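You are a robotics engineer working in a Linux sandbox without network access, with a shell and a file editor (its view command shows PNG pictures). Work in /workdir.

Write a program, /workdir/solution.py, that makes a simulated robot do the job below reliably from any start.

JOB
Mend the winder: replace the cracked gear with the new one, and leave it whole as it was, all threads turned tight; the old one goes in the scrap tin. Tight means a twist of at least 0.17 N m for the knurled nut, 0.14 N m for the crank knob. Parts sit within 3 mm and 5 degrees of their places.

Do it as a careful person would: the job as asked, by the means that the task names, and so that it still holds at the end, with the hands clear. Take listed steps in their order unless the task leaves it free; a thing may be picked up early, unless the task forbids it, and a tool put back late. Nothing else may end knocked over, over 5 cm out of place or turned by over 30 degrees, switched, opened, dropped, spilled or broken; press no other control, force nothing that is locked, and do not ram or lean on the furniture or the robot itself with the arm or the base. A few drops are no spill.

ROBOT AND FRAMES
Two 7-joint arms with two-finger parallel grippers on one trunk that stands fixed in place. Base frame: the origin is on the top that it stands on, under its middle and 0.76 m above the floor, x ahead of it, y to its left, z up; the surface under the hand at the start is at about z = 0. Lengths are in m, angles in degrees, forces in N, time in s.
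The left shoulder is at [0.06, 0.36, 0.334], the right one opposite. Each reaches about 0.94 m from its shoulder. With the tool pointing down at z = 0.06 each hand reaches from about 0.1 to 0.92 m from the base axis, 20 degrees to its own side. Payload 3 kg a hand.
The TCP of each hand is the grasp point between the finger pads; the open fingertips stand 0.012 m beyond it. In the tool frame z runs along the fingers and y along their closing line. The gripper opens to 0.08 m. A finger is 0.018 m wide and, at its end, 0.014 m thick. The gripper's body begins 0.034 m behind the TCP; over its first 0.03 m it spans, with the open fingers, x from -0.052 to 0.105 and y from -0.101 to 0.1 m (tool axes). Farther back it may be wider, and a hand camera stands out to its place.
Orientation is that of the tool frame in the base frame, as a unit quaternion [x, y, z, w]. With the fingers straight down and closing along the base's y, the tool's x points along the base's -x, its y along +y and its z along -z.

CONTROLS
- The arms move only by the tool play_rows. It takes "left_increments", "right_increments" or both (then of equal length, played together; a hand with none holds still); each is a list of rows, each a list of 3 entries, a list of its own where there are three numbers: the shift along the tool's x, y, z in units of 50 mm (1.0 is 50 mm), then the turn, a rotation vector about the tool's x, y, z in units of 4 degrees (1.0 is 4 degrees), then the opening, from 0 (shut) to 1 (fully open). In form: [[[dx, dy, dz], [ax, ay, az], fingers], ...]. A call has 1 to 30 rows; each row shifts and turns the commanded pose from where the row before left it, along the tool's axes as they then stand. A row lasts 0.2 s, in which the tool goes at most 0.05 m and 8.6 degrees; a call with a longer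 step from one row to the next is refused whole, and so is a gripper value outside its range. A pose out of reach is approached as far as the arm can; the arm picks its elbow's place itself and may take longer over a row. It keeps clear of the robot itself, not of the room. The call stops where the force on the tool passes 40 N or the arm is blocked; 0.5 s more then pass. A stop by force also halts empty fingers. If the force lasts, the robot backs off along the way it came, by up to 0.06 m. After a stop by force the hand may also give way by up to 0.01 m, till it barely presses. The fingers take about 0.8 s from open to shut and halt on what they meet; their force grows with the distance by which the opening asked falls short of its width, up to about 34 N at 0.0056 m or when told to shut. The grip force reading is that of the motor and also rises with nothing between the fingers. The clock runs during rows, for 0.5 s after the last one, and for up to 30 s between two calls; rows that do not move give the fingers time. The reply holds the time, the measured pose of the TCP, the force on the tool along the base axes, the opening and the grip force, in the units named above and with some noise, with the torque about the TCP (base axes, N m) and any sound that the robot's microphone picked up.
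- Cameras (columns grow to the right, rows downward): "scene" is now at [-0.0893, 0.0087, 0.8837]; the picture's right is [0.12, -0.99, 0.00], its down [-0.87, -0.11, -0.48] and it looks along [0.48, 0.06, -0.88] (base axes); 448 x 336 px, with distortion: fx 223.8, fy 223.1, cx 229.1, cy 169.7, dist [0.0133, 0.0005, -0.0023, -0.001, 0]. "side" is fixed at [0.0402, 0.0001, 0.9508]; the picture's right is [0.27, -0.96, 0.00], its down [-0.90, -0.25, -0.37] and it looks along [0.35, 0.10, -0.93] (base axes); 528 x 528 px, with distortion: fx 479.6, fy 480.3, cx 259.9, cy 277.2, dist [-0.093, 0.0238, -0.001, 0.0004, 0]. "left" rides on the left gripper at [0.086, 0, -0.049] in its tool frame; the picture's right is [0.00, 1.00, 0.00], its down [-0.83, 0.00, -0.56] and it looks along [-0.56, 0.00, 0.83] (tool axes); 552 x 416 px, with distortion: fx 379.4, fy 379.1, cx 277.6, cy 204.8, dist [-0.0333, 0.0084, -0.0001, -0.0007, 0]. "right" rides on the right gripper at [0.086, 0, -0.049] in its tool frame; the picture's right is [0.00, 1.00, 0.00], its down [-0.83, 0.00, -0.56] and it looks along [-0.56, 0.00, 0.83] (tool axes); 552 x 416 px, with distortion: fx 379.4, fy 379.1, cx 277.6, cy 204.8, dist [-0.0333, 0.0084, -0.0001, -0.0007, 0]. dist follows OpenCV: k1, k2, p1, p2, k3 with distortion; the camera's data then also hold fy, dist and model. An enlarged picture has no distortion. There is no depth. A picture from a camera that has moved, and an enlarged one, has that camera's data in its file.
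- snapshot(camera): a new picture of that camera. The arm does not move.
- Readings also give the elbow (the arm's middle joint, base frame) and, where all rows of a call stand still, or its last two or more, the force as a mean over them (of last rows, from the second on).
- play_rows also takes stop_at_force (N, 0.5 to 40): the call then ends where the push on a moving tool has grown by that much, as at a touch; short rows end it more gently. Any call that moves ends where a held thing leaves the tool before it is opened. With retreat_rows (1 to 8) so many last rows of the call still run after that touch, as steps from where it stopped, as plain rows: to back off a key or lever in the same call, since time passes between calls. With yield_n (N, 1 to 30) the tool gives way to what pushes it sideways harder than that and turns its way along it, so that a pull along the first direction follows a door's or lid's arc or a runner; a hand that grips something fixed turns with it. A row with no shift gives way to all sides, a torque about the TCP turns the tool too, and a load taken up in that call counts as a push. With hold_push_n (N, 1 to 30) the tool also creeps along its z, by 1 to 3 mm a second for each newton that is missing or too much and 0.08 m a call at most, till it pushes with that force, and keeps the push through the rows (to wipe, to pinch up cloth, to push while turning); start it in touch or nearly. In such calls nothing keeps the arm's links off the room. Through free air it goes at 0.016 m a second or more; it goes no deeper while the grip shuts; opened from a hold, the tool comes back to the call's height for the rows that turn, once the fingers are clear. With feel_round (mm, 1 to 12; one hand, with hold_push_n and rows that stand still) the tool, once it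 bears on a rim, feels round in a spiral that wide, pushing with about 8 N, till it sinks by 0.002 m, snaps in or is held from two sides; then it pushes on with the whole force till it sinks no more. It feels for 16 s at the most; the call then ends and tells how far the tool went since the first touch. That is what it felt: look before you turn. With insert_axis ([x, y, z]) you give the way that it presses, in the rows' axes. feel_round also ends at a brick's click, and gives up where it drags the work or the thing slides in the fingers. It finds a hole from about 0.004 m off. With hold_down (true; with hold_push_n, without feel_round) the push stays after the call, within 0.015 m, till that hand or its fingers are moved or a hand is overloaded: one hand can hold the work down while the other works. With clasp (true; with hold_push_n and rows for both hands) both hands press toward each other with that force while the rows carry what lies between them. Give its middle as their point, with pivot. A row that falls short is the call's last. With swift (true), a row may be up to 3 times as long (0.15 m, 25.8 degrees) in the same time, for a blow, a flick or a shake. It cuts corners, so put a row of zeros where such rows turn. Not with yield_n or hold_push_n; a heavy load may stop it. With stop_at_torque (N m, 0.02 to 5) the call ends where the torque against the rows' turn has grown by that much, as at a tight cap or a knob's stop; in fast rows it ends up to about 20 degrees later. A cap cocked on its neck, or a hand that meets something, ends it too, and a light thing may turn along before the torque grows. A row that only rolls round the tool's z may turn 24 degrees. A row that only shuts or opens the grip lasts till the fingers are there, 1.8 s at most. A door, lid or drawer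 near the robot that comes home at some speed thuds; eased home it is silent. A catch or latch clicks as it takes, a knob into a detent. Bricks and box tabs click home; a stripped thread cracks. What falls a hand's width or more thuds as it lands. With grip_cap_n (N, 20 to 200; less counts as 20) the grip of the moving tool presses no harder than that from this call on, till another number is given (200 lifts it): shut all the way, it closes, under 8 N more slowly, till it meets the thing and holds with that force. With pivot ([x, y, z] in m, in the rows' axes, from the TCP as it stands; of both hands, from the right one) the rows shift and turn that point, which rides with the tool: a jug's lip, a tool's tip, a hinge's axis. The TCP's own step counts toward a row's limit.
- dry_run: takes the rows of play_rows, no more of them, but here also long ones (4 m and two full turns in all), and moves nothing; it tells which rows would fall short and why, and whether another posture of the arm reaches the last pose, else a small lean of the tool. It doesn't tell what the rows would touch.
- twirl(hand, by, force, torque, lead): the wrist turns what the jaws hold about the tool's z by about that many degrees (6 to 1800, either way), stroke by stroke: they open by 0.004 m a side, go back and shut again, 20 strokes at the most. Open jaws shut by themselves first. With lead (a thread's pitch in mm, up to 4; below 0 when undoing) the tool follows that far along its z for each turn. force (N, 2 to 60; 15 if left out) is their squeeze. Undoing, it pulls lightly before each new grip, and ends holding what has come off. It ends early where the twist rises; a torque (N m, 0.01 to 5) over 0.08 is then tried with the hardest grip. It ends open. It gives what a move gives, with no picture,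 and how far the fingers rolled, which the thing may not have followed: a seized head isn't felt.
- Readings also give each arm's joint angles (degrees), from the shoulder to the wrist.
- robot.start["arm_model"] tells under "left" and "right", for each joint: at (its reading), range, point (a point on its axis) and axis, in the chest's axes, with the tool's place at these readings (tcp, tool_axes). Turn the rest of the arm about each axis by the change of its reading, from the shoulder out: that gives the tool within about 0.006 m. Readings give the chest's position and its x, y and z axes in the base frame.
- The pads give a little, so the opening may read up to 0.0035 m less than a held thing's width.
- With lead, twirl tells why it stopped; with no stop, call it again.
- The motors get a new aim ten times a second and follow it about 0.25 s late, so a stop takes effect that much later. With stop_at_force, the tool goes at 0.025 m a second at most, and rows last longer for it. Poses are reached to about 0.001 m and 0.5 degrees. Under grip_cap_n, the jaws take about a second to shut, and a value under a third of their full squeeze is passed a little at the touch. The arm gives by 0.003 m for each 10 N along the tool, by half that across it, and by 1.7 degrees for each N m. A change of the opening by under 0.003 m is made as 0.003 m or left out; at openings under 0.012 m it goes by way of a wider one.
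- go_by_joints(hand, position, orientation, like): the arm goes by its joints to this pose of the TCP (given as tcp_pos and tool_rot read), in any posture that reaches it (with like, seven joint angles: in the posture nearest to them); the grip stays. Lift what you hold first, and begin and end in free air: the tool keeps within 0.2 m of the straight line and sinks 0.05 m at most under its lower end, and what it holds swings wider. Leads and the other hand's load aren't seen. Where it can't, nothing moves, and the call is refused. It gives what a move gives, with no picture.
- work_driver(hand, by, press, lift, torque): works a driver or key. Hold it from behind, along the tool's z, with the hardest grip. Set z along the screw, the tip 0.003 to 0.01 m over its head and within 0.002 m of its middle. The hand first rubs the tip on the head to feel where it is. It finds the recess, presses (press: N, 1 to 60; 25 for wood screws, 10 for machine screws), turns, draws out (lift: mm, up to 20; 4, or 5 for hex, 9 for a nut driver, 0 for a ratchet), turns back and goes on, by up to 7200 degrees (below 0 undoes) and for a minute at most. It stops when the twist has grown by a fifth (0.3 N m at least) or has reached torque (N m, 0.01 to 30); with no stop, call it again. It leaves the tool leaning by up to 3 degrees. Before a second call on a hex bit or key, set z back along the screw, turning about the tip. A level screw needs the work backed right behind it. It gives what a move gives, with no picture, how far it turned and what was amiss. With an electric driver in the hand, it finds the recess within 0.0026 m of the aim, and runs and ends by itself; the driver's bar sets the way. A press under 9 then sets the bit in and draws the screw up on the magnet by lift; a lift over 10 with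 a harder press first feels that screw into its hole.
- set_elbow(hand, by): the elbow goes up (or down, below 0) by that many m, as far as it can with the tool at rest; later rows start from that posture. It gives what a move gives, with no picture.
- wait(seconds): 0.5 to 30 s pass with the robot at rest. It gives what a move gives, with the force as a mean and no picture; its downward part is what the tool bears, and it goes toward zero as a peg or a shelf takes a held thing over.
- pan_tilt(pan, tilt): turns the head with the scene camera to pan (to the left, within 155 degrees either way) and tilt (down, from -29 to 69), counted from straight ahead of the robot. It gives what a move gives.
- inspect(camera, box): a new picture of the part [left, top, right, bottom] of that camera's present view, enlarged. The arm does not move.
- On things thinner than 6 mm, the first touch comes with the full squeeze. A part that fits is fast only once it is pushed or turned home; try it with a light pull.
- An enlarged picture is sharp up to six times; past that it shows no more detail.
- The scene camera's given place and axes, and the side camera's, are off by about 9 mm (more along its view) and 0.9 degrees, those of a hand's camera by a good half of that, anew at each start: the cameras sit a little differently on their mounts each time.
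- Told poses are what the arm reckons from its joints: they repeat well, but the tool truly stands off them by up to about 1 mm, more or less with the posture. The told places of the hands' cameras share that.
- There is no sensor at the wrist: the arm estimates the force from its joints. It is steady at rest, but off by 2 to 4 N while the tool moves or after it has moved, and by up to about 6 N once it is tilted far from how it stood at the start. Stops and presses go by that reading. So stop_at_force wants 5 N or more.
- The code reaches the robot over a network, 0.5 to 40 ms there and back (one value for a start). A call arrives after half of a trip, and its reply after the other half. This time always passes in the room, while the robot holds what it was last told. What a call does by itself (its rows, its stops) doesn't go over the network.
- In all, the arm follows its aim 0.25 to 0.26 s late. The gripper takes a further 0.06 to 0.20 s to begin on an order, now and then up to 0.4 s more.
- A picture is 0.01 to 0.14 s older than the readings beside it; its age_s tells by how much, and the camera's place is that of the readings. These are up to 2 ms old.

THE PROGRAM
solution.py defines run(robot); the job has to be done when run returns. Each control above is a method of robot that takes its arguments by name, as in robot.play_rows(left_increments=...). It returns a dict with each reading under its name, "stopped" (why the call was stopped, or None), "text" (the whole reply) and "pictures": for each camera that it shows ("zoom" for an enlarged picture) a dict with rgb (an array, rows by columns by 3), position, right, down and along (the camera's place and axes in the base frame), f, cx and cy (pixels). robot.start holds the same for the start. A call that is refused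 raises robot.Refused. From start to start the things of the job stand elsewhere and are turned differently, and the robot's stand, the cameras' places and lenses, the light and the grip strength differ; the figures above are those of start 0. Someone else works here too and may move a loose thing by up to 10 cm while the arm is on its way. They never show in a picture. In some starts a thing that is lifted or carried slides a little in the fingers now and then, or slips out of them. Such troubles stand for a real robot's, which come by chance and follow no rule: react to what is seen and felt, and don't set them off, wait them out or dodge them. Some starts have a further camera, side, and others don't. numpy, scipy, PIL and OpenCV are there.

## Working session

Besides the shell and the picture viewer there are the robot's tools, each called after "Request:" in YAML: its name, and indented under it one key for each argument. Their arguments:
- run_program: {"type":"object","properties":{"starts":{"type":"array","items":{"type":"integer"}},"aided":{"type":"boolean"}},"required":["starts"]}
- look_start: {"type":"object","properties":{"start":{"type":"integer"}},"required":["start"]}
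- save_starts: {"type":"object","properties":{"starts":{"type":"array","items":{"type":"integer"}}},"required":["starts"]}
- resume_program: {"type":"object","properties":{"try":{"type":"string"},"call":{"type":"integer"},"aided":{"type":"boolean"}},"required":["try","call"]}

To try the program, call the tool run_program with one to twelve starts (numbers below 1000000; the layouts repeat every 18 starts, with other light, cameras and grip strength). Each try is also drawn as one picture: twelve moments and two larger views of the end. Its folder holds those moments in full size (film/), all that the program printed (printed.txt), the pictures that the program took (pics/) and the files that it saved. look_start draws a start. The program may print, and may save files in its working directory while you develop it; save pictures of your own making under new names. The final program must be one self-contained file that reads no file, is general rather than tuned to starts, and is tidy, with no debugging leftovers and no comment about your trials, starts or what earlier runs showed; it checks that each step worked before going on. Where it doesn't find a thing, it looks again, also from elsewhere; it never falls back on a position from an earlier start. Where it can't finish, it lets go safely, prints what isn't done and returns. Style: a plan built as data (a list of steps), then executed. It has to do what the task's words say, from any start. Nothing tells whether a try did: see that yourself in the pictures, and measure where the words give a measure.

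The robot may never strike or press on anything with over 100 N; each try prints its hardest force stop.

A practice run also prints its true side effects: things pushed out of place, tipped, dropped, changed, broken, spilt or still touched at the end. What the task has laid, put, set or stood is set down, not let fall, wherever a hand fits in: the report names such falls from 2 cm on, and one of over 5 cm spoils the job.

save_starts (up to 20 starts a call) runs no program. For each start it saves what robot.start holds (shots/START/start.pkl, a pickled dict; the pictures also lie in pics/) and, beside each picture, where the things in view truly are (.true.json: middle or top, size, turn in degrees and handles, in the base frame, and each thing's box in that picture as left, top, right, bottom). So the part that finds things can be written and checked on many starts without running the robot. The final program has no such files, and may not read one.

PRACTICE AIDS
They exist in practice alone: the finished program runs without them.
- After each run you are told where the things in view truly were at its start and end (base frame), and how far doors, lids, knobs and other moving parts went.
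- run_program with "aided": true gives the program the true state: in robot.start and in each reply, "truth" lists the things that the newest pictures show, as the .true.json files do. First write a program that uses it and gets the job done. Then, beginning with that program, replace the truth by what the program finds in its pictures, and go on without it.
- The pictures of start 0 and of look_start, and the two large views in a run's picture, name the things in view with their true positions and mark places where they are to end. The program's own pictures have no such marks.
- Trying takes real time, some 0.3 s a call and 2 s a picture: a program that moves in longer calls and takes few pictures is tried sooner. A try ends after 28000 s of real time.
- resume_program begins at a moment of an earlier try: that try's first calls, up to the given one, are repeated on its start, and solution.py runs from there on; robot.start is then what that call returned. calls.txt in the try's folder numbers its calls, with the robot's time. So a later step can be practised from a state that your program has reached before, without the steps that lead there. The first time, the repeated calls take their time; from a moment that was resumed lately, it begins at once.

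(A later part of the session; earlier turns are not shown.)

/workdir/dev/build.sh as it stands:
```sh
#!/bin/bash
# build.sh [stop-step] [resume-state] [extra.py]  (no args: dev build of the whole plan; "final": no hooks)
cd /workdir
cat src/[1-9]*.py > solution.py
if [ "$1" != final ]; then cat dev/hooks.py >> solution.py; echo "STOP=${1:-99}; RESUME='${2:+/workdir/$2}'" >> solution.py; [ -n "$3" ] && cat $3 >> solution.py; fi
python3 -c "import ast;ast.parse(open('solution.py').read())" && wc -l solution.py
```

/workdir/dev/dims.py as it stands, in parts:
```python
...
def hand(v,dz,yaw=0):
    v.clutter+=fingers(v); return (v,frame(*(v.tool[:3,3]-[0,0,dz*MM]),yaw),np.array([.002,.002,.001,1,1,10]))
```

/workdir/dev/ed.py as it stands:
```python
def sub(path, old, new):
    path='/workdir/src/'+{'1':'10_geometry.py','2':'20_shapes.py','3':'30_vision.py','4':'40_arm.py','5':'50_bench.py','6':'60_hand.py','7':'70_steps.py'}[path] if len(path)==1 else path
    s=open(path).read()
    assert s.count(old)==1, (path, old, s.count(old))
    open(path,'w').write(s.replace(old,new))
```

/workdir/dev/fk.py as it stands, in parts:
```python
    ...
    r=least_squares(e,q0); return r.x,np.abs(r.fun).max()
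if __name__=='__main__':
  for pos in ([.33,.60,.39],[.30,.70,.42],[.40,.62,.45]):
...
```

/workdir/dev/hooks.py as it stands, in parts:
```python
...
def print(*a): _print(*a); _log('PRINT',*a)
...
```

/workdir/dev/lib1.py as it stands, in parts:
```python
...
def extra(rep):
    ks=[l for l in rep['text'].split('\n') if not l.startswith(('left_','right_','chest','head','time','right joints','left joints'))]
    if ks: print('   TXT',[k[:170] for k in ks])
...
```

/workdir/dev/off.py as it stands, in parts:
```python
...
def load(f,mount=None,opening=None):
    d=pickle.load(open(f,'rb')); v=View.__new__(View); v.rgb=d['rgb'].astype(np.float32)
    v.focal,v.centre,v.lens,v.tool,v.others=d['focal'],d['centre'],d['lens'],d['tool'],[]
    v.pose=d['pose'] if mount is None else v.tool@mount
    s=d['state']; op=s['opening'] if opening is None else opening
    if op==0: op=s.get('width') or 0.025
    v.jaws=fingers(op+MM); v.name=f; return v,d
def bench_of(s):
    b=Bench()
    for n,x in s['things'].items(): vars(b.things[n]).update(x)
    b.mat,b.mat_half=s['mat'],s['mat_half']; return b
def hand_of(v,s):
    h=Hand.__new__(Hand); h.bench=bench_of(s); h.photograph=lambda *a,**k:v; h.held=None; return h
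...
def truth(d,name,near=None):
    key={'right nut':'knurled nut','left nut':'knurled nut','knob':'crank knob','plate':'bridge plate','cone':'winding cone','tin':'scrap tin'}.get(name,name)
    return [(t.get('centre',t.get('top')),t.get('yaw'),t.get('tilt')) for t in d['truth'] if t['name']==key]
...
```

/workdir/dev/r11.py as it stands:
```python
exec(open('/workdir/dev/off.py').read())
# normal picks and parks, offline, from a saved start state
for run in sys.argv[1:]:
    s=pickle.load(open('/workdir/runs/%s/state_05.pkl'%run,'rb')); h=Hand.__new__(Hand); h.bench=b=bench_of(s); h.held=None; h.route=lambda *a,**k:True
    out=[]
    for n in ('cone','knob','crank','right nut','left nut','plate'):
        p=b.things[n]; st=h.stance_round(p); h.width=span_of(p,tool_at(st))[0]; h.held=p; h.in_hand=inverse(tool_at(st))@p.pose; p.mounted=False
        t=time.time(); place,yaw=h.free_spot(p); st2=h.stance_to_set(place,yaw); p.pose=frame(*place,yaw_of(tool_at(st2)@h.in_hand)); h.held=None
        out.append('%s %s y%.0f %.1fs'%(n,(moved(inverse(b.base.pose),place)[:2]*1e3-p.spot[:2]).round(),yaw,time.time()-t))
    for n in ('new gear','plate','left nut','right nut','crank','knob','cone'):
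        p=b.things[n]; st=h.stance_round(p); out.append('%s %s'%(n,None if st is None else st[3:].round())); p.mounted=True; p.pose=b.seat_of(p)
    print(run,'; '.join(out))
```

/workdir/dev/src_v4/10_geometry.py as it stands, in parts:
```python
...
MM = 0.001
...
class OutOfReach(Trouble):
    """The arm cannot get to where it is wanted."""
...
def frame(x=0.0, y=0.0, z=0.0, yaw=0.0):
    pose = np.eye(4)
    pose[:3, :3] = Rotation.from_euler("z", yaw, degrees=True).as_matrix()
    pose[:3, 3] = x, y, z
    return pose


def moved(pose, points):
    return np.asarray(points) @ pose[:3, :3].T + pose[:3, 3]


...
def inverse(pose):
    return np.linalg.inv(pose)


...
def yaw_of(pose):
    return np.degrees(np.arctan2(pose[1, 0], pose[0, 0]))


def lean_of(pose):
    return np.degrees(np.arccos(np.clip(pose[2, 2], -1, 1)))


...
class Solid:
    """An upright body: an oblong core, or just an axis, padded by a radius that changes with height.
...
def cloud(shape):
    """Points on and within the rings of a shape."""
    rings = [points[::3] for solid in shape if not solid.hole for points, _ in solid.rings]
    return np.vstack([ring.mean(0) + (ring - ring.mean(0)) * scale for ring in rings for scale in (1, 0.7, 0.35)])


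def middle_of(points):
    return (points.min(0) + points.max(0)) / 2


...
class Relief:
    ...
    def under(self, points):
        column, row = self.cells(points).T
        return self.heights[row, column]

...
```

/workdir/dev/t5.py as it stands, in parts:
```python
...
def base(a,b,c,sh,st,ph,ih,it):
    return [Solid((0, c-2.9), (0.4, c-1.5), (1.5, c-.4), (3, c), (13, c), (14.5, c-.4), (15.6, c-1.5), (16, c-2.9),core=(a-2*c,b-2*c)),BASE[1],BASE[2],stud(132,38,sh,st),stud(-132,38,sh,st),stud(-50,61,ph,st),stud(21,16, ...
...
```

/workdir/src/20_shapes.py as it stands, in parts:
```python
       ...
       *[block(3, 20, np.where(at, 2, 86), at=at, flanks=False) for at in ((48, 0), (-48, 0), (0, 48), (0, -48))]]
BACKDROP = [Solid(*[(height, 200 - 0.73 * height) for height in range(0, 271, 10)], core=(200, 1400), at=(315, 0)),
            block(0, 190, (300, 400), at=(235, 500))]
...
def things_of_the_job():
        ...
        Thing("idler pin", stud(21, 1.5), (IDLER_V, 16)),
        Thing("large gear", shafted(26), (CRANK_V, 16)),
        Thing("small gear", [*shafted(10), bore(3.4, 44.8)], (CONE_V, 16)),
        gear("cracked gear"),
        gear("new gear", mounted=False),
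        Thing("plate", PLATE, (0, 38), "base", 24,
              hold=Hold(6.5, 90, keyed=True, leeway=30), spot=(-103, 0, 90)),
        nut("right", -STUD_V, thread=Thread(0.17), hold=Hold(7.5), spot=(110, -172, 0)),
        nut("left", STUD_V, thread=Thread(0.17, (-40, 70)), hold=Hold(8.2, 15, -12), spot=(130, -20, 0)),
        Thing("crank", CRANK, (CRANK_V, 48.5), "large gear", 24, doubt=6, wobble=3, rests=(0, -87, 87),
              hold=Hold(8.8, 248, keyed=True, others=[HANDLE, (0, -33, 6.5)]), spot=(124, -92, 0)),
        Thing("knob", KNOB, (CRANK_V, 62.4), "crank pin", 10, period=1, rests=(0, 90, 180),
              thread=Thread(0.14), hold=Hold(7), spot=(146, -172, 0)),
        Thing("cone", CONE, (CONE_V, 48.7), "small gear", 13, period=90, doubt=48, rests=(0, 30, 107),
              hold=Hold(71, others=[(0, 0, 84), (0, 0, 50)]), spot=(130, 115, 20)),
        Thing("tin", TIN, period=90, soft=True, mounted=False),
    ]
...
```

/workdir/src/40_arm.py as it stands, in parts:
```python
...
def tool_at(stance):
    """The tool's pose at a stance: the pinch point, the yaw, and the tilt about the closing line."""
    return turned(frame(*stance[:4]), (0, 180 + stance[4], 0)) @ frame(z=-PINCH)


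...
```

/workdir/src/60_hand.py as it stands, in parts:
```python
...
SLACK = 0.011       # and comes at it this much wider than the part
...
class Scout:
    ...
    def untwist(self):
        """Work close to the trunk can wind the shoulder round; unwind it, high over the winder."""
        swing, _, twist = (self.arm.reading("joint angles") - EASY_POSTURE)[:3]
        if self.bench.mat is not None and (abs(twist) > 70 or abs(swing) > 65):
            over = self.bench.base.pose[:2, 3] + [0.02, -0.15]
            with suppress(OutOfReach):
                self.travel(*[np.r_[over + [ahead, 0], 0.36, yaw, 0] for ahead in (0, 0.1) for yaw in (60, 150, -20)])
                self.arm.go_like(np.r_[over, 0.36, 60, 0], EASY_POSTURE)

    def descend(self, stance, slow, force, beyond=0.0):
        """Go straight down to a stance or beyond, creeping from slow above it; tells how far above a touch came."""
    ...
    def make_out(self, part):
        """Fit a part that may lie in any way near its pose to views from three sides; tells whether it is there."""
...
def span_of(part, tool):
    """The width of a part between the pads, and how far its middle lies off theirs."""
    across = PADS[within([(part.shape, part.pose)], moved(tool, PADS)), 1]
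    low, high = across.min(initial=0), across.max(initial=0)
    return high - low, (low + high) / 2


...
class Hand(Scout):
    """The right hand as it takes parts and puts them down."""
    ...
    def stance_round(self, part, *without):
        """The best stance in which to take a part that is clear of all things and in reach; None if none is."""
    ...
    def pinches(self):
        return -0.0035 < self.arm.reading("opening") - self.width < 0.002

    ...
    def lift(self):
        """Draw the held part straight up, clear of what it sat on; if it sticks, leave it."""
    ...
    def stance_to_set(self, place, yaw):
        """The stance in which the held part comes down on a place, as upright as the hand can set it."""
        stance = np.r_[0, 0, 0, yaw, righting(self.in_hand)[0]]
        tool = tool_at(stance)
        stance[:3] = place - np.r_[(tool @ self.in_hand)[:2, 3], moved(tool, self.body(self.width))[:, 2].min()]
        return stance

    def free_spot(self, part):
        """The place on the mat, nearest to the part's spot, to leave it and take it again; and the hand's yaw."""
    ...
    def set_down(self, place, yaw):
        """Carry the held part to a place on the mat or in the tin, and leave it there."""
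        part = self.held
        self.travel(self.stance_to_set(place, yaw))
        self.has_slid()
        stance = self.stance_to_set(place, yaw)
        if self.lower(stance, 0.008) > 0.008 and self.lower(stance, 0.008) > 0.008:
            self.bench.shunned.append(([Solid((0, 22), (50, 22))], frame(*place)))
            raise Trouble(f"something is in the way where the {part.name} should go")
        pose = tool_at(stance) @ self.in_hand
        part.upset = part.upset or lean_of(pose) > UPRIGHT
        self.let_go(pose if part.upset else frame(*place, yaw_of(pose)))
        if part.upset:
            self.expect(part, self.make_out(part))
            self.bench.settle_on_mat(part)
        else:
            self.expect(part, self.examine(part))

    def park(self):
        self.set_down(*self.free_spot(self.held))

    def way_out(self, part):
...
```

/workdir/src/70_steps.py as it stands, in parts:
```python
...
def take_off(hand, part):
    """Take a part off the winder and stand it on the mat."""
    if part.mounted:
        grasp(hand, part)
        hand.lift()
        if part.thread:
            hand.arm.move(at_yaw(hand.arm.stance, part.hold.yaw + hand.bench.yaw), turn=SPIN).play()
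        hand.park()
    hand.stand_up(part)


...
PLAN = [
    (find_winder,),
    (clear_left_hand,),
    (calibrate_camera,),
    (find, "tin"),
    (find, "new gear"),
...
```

```bash
cd /workdir; cat > /tmp/p2.py <<'E'
exec(open('/workdir/dev/ed.py').read())
sub('7','''    (find_winder,),
    (clear_left_hand,),
''','''    (clear_left_hand,),
    (find_winder,),
''')
sub('7','''            hand.lift()
            hand.park()
            return
''','''            with suppress(OutOfReach):
                hand.lift()
            hand.park()
            return
''')
sub('6','''            self.bench.shunned.append(([Solid((0, 22), (50, 22))], frame(*place)))
''','')
sub('6','''        self.set_down(*self.free_spot(self.held))
''','''        """Leave the held part on the mat; a place where that fails is not tried again."""
        place, yaw = self.free_spot(self.held)
        try:
            self.set_down(place, yaw)
        except Trouble:
            if self.held and self.pinches():
                self.bench.shunned.append(([Solid((0, 22), (50, 22))], frame(*place)))
            raise
''')
E
python3 /tmp/p2.py; ls -d runs/03*; time python3 dev/r11.py 031_start36 031_start37 031_start5 031_start50
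```

```text
runs/030_start2
runs/031_start36
runs/031_start37
runs/031_start38
runs/031_start39
runs/031_start40
runs/031_start42
runs/031_start48
runs/031_start49
runs/031_start5
runs/031_start50
runs/031_start51
runs/031_start53
031_start36 cone [ 0. -0.] y20 0.1s; knob [-0. -0.] y0 0.0s; crank [-8. -0.] y0 0.1s; right nut [ 0. -0.] y0 0.0s; left nut [-208.    0.] y0 0.3s; plate [-16.   8.] y90 0.0s; new gear [90.  0.]; plate [90.  0.]; left nut [  0. -12.]; right nut [0. 0.]; crank [0. 0.]; knob [0. 0.]; cone [20.  0.]
031_start37 cone [0. 0.] y20 0.1s; knob [0. 0.] y-0 0.1s; crank [0. 0.] y-0 0.1s; right nut [-0.  0.] y-0 0.1s; left nut [16.  0.] y-0 0.1s; plate [0. 0.] y90 0.0s; new gear [90.  0.]; plate [90.  0.]; left nut [ -0. -12.]; right nut [-0.  0.]; crank [-0.  0.]; knob [-0.  0.]; cone [20.  0.]
031_start5 cone [0. 0.] y20 0.0s; knob [0. 0.] y-0 0.0s; crank [0. 0.] y-0 0.0s; right nut [0. 0.] y-0 0.0s; left nut [16.  0.] y-0 0.0s; plate [0. 0.] y90 0.0s; new gear [90.  0.]; plate [90.  0.]; left nut [ -0. -12.]; right nut [-0.  0.]; crank [-0.  0.]; knob [-0.  0.]; cone [20.  0.]
031_start50 cone [0. 0.] y20 0.1s; knob [-0. -0.] y0 0.1s; crank [ 0. -0.] y0 0.1s; right nut [-0. -0.] y0 0.0s; left nut [16. -0.] y0 0.1s; plate [-0. -0.] y90 0.0s; new gear [90.  0.]; plate [90.  0.]; left nut [  0. -12.]; right nut [0. 0.]; crank [0. 0.]; knob [0. 0.]; cone [20.  0.]
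real	0m3.044s
user	0m2.828s
sys	0m0.268s
```

```bash
cd /workdir; cat > /tmp/q.py <<'E'
exec(open('/workdir/dev/off.py').read())
for f in sorted(glob.glob('/workdir/runs/02[0-9]_start*/state_05.pkl')+glob.glob('/workdir/runs/031_start*/state_05.pkl')):
    s=pickle.load(open(f,'rb'))
    if 'mat_half' not in s: continue
    b=s['things']['base']['pose']; m=inverse(b)@s['mat']; h=s['mat_half']
    o=''
    try:
        s2=pickle.load(open(f.replace('_05','_10'),'rb')); o=np.round(moved(inverse(b),s2['things']['left nut']['pose'][:3,3])[:2]*1e3)
    except Exception as e: pass
    print(f.split('/')[3],'u %.0f %.0f v %.0f %.0f y%.1f'%((m[0,3]-h[0])*1e3,(m[0,3]+h[0])*1e3,(m[1,3]-h[1])*1e3,(m[1,3]+h[1])*1e3,yaw_of(m)),o,end=' | ')
E
python3 /tmp/q.py
```

```text
021_start1 u -145 177 v -355 349 y0.1 [137. -42.] | 021_start10 u -140 177 v -348 357 y-1.0  | 021_start12 u -148 181 v -360 357 y0.6 [135. -43.] | 021_start13 u -145 181 v -357 357 y0.4 [136. -43.] | 021_start15 u -143 176 v -353 350 y1.6 [-81. -43.] | 021_start16 u -144 174 v -351 349 y0.1 [137. -34.] | 021_start17 u -142 172 v -348 348 y-0.7 [136. -42.] | 021_start2 u -141 176 v -346 350 y0.8 [142. -39.] | 021_start3 u -141 180 v -348 353 y0.8 [138. -40.] | 021_start4 u -141 181 v -357 343 y0.6 [138. -42.] | 021_start6 u -136 178 v -349 345 y-0.0  | 021_start9 u -141 181 v -356 351 y1.2 [134. -36.] | 022_start0 u -142 176 v -352 346 y-0.0 [137. -21.] | 022_start10 u -137 180 v -348 357 y-0.7 [136. -21.] | 022_start14 u -141 183 v -352 359 y-0.4 [136. -22.] | 022_start7 u -141 175 v -348 346 y0.1 [136. -21.] | 023_start0 u -142 176 v -352 346 y-0.1 [136. -22.] | 023_start1 u -145 177 v -355 349 y0.5 [134. -21.] | 023_start10 u -137 180 v -348 357 y-0.7  | 023_start11 u -141 177 v -355 353 y0.3  | 023_start2 u -141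 176 v -346 350 y0.7 [69. 51.] | 023_start3 u -141 180 v -348 353 y0.8 [135. -20.] | 023_start4 u -141 181 v -357 343 y0.4 [136. -22.] | 023_start5 u -140 174 v -351 345 y0.2 [136. -21.] | 023_start6 u -136 178 v -352 342 y0.2  | 023_start7 u -141 175 v -348 346 y0.2 [135. -21.] | 023_start8 u -144 178 v -352 354 y0.0  | 023_start9 u -141 181 v -356 351 y1.1  | 025_start9 u -142 181 v -356 351 y1.2  | 031_start36 u -142 172 v -349 348 y-0.8  | 031_start37 u -144 175 v -354 346 y0.3 [130. -20.] | 031_start38 u -142 187 v -357 355 y1.1 [137. -20.] | 031_start39 u -142 178 v -347 355 y-0.3  | 031_start40 u -145 179 v -354 354 y0.2 [137. -20.] | 031_start42 u -144 176 v -352 350 y-0.0 [138. -20.] | 031_start48 u -141 173 v -348 345 y0.6  | 031_start49 u -141 179 v -347 352 y1.6 [137. -19.] | 031_start5 u -140 174 v -351 345 y0.1 [137. -20.] | 031_start50 u -143 179 v -356 352 y0.2 [136. -21.] | 031_start51 u -137 175 v -348 348 y-0.3  | 031_start53 u -144 180 v -354 357 y-0.9 [138. -20.] | 
```

```bash
cd /workdir; cat > /tmp/q.py <<'E'
exec(open('/workdir/dev/off.py').read())
for run in ('031_start36','031_start37'):
    s=pickle.load(open('/workdir/runs/%s/state_05.pkl'%run,'rb')); h=Hand.__new__(Hand); h.bench=b=bench_of(s); h.held=None; h.route=lambda *a,**k:True
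    for n in ('cone','knob','crank','right nut','left nut'):
        p=b.things[n]; st=h.stance_round(p); h.width=span_of(p,tool_at(st))[0]; h.held=p; h.in_hand=inverse(tool_at(st))@p.pose; p.mounted=False
        if n=='left nut':
            relief, body = b.relief(0.004, -0.02, p), h.body(h.width + SLACK)
            for u in (122,130,138,146,154):
                place=moved(b.base.pose,np.array([u,-20,0])*MM); st=h.stance_to_set(place,b.yaw); pts=moved(tool_at(st),body); d=relief.under(pts)-pts[:,2]; k=d.argmax()
                print(run,u,'%.1f'%(d[k]*1e3),body[k]*1e3,moved(inverse(b.base.pose),pts[k])*1e3, h.stance_round(replace(p,pose=frame(*place))) is not None)
        place,yaw=h.free_spot(p); st2=h.stance_to_set(place,yaw); p.pose=frame(*place,yaw_of(tool_at(st2)@h.in_hand)); h.held=None
E
python3 /tmp/q.py
```

```text
031_start36 122 28.6 [105.5 -21.8 -44. ] [  8.2  -41.8   36.15] False
031_start36 130 15.8 [105.5 -21.8 -44. ] [ 16.2  -41.8   36.15] False
031_start36 138 8.0 [105.5 -21.  -52. ] [ 22.54 -41.    43.98] True
031_start36 146 25.6 [ -9.6  -45.75  -8.  ] [152.27 -65.75  24.87] True
031_start36 154 28.1 [ -4.8  -45.75  -8.  ] [155.58 -65.75  23.87] True
031_start37 122 28.6 [105.5 -21.8 -44. ] [  8.2  -41.8   36.15] False
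031_start37 130 15.8 [105.5 -21.8 -44. ] [ 16.2  -41.8   36.15] False
031_start37 138 8.0 [105.5 -21.  -52. ] [ 22.54 -41.    43.98] True
031_start37 146 -6.2 [105.5 -21.8 -44. ] [ 32.2  -41.8   36.15] True
031_start37 154 25.6 [ -9.6  -45.75  -8.  ] [160.27 -65.75  24.87] True
```

```bash
cd /workdir; cat > /tmp/p2.py <<'E'
exec(open('/workdir/dev/ed.py').read())
sub('2','at=(315, 0)','at=(318, 0)')
sub('2','spot=(130, -20, 0)','spot=(143, -16, 0)')
E
python3 /tmp/p2.py; python3 dev/r11.py $(cd runs; ls -d 031_start* 021_start1[2357] 021_start3) | cut -d';' -f1-6 | sed 's/ [0-9.]*s;/;/g; s/-0\./0/g'
```

```text
021_start12 cone [0  0.] y20; knob [0. 0.] y-0; crank [0. 0.] y-0; right nut [0 0] y-0; left nut [0  0.] y-0; plate [0 0] y90 0.0s
021_start13 cone [0. 0.] y20; knob [0. 0.] y0; crank [0. 0.] y0; right nut [0  0.] y0; left nut [0. 0.] y0; plate [0. 0.] y90 0.0s
021_start15 cone [ 0. 0] y20; knob [0  0.] y0; crank [0. 0.] y0; right nut [0. 0.] y0; left nut [0. 0.] y0; plate [0. 0.] y90 0.0s
021_start17 cone [ 0. 0] y20; knob [0  0.] y-0; crank [-8.  0.] y-0; right nut [0  0.] y-0; left nut [0. 0.] y-0; plate [0  0.] y90 0.0s
021_start3 cone [ 0. 0] y20; knob [0  0.] y-0; crank [0. 0.] y-0; right nut [0 0] y-0; left nut [0. 0.] y-0; plate [0. 0.] y90 0.0s
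031_start36 cone [ 0. 0] y20; knob [0 0] y0; crank [ 0. 0] y0; right nut [ 0. 0] y0; left nut [ 0. 0] y0; plate [0. 0.] y90 0.0s
031_start37 cone [0. 0.] y20; knob [0. 0.] y-0; crank [0. 0.] y-0; right nut [0  0.] y-0; left nut [0. 0.] y-0; plate [0. 0.] y90 0.0s
031_start38 cone [0. 0.] y20; knob [0. 0.] y-0; crank [0  0.] y-0; right nut [0  0.] y-0; left nut [0. 0.] y-0; plate [0  0.] y90 0.0s
031_start39 cone [ 0. 0] y20; knob [0. 0.] y-0; crank [0. 0.] y-0; right nut [0  0.] y-0; left nut [0 0] y-0; plate [0 0] y90 0.0s
031_start40 cone [ 0. 0] y20; knob [ 0. 0] y-0; crank [0. 0.] y-0; right nut [0. 0.] y-0; left nut [0. 0.] y-0; plate [0  0.] y90 0.0s
031_start42 cone [0 0] y20; knob [0  0.] y0; crank [0  0.] y0; right nut [0  0.] y0; left nut [0. 0.] y0; plate [0  0.] y90 0.1s
031_start48 cone [0. 0.] y20; knob [0. 0.] y-0; crank [0. 0.] y-0; right nut [0  0.] y-0; left nut [0  0.] y-0; plate [0  0.] y90 0.1s
031_start49 cone [0. 0.] y20; knob [ 0. 0] y-0; crank [ 0. 0] y-0; right nut [0 0] y-0; left nut [ 0. 0] y-0; plate [ 0. 0] y90 0.0s
031_start5 cone [0. 0.] y20; knob [0. 0.] y-0; crank [0. 0.] y-0; right nut [0. 0.] y-0; left nut [0. 0.] y-0; plate [0. 0.] y90 0.0s
031_start50 cone [0. 0.] y20; knob [0 0] y0; crank [ 0. 0] y0; right nut [0 0] y0; left nut [ 0. 0] y0; plate [0 0] y90 0.0s
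031_start51 cone [0. 0.] y20; knob [0  0.] y-0; crank [0. 0.] y-0; right nut [0  0.] y-0; left nut [0. 0.] y-0; plate [0. 0.] y90 0.0s
031_start53 cone [ 0. 0] y20; knob [0. 0.] y0; crank [0. 0.] y0; right nut [0  0.] y0; left nut [0. 0.] y0; plate [0. 0.] y90 0.1s
```

```bash
cd /workdir; cat > dev/r12.py <<'E'
exec(open('/workdir/dev/off.py').read())
# replay make_outs: r12.py glob [extra.py]
import re
if len(sys.argv)>2: exec(open(sys.argv[2]).read())
_p=polish; L=[]
def polish(*a): r=_p(*a); L.append(r); return r
def replay(f):
    fs=sorted(glob.glob(f.replace('_out0_','_out?_'))); vs=[load(x,opening=0.08) for x in fs]; d=vs[0][1]; views=[v for v,_ in vs]
    name=re.sub(r'.*_out0_','',f)[:-4].replace('_',' '); s=d['before']; h=hand_of(None,s); it=list(views)
    def hov(*a):
        if not it: raise OutOfReach()
    h.hover_over=hov; h.photograph=lambda *a:it.pop(0); h.arm=type('A',(),dict(stance=s['stance']))
    p=h.bench.things[name]; del L[:]; t=time.time(); ok=h.make_out(p); pose,sup=max(L,key=lambda r:r[1]); mid=middle_of(moved(pose,cloud(p.shape)))
    tr=truth(d,name); tr=min(tr,key=lambda t:np.linalg.norm(np.array(t[0])-mid)) if tr else None
    err=np.linalg.norm(np.array(tr[0])-mid)*1e3 if tr else -1; was=np.linalg.norm(np.array(tr[0])-middle_of(moved(s['things'][name]['pose'],cloud(p.shape))))*1e3 if tr else -1
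    print('%s %s sup %.2f (old %.2f) lean %.0f true %s err %.0f was %.0f %.0fs'%(f[14:-4].replace('_start','_').replace('_out0',''),'OK' if ok else 'NO',sup,d['fits'][-1][1][1],lean_of(pose),tr and tr[2],err,was,time.time()-t),flush=True)
    return views,p,pose,h
if __name__=='__main__':
    for f in (open(sys.argv[1]).read().split() if sys.argv[1].endswith('.txt') else sorted(glob.glob('/workdir/runs/'+sys.argv[1]+'_out0_*.pkl'))): replay(f)
E
ls runs/031_*/*_out0_*.pkl | wc -l; ls runs/02[3-9]_*/*_out0_*.pkl | wc -l; nohup nice -n 19 python3 dev/r12.py '031_*/*' > /tmp/mo_031.txt 2>&1 &
sleep 60; cat /tmp/mo_031.txt; dev/build.sh
```

```text
348
134
031_36/020_knob NO sup 0.25 (old 0.25) lean 48 true 90 err 134 was 127 10s
031_36/022_knob NO sup 0.21 (old 0.21) lean 144 true 90 err 223 was 231 9s
031_36/023_knob NO sup 0.26 (old 0.26) lean 162 true 90 err 189 was 188 9s
031_36/025_knob NO sup 0.34 (old 0.34) lean 100 true 90 err 284 was 285 9s
031_36/026_knob NO sup 0.31 (old 0.31) lean 100 true 90 err 285 was 287 9s
031_36/028_knob NO sup 0.27 (old 0.27) lean 64 true 90 err 187 was 196 10s
1989 solution.py
```

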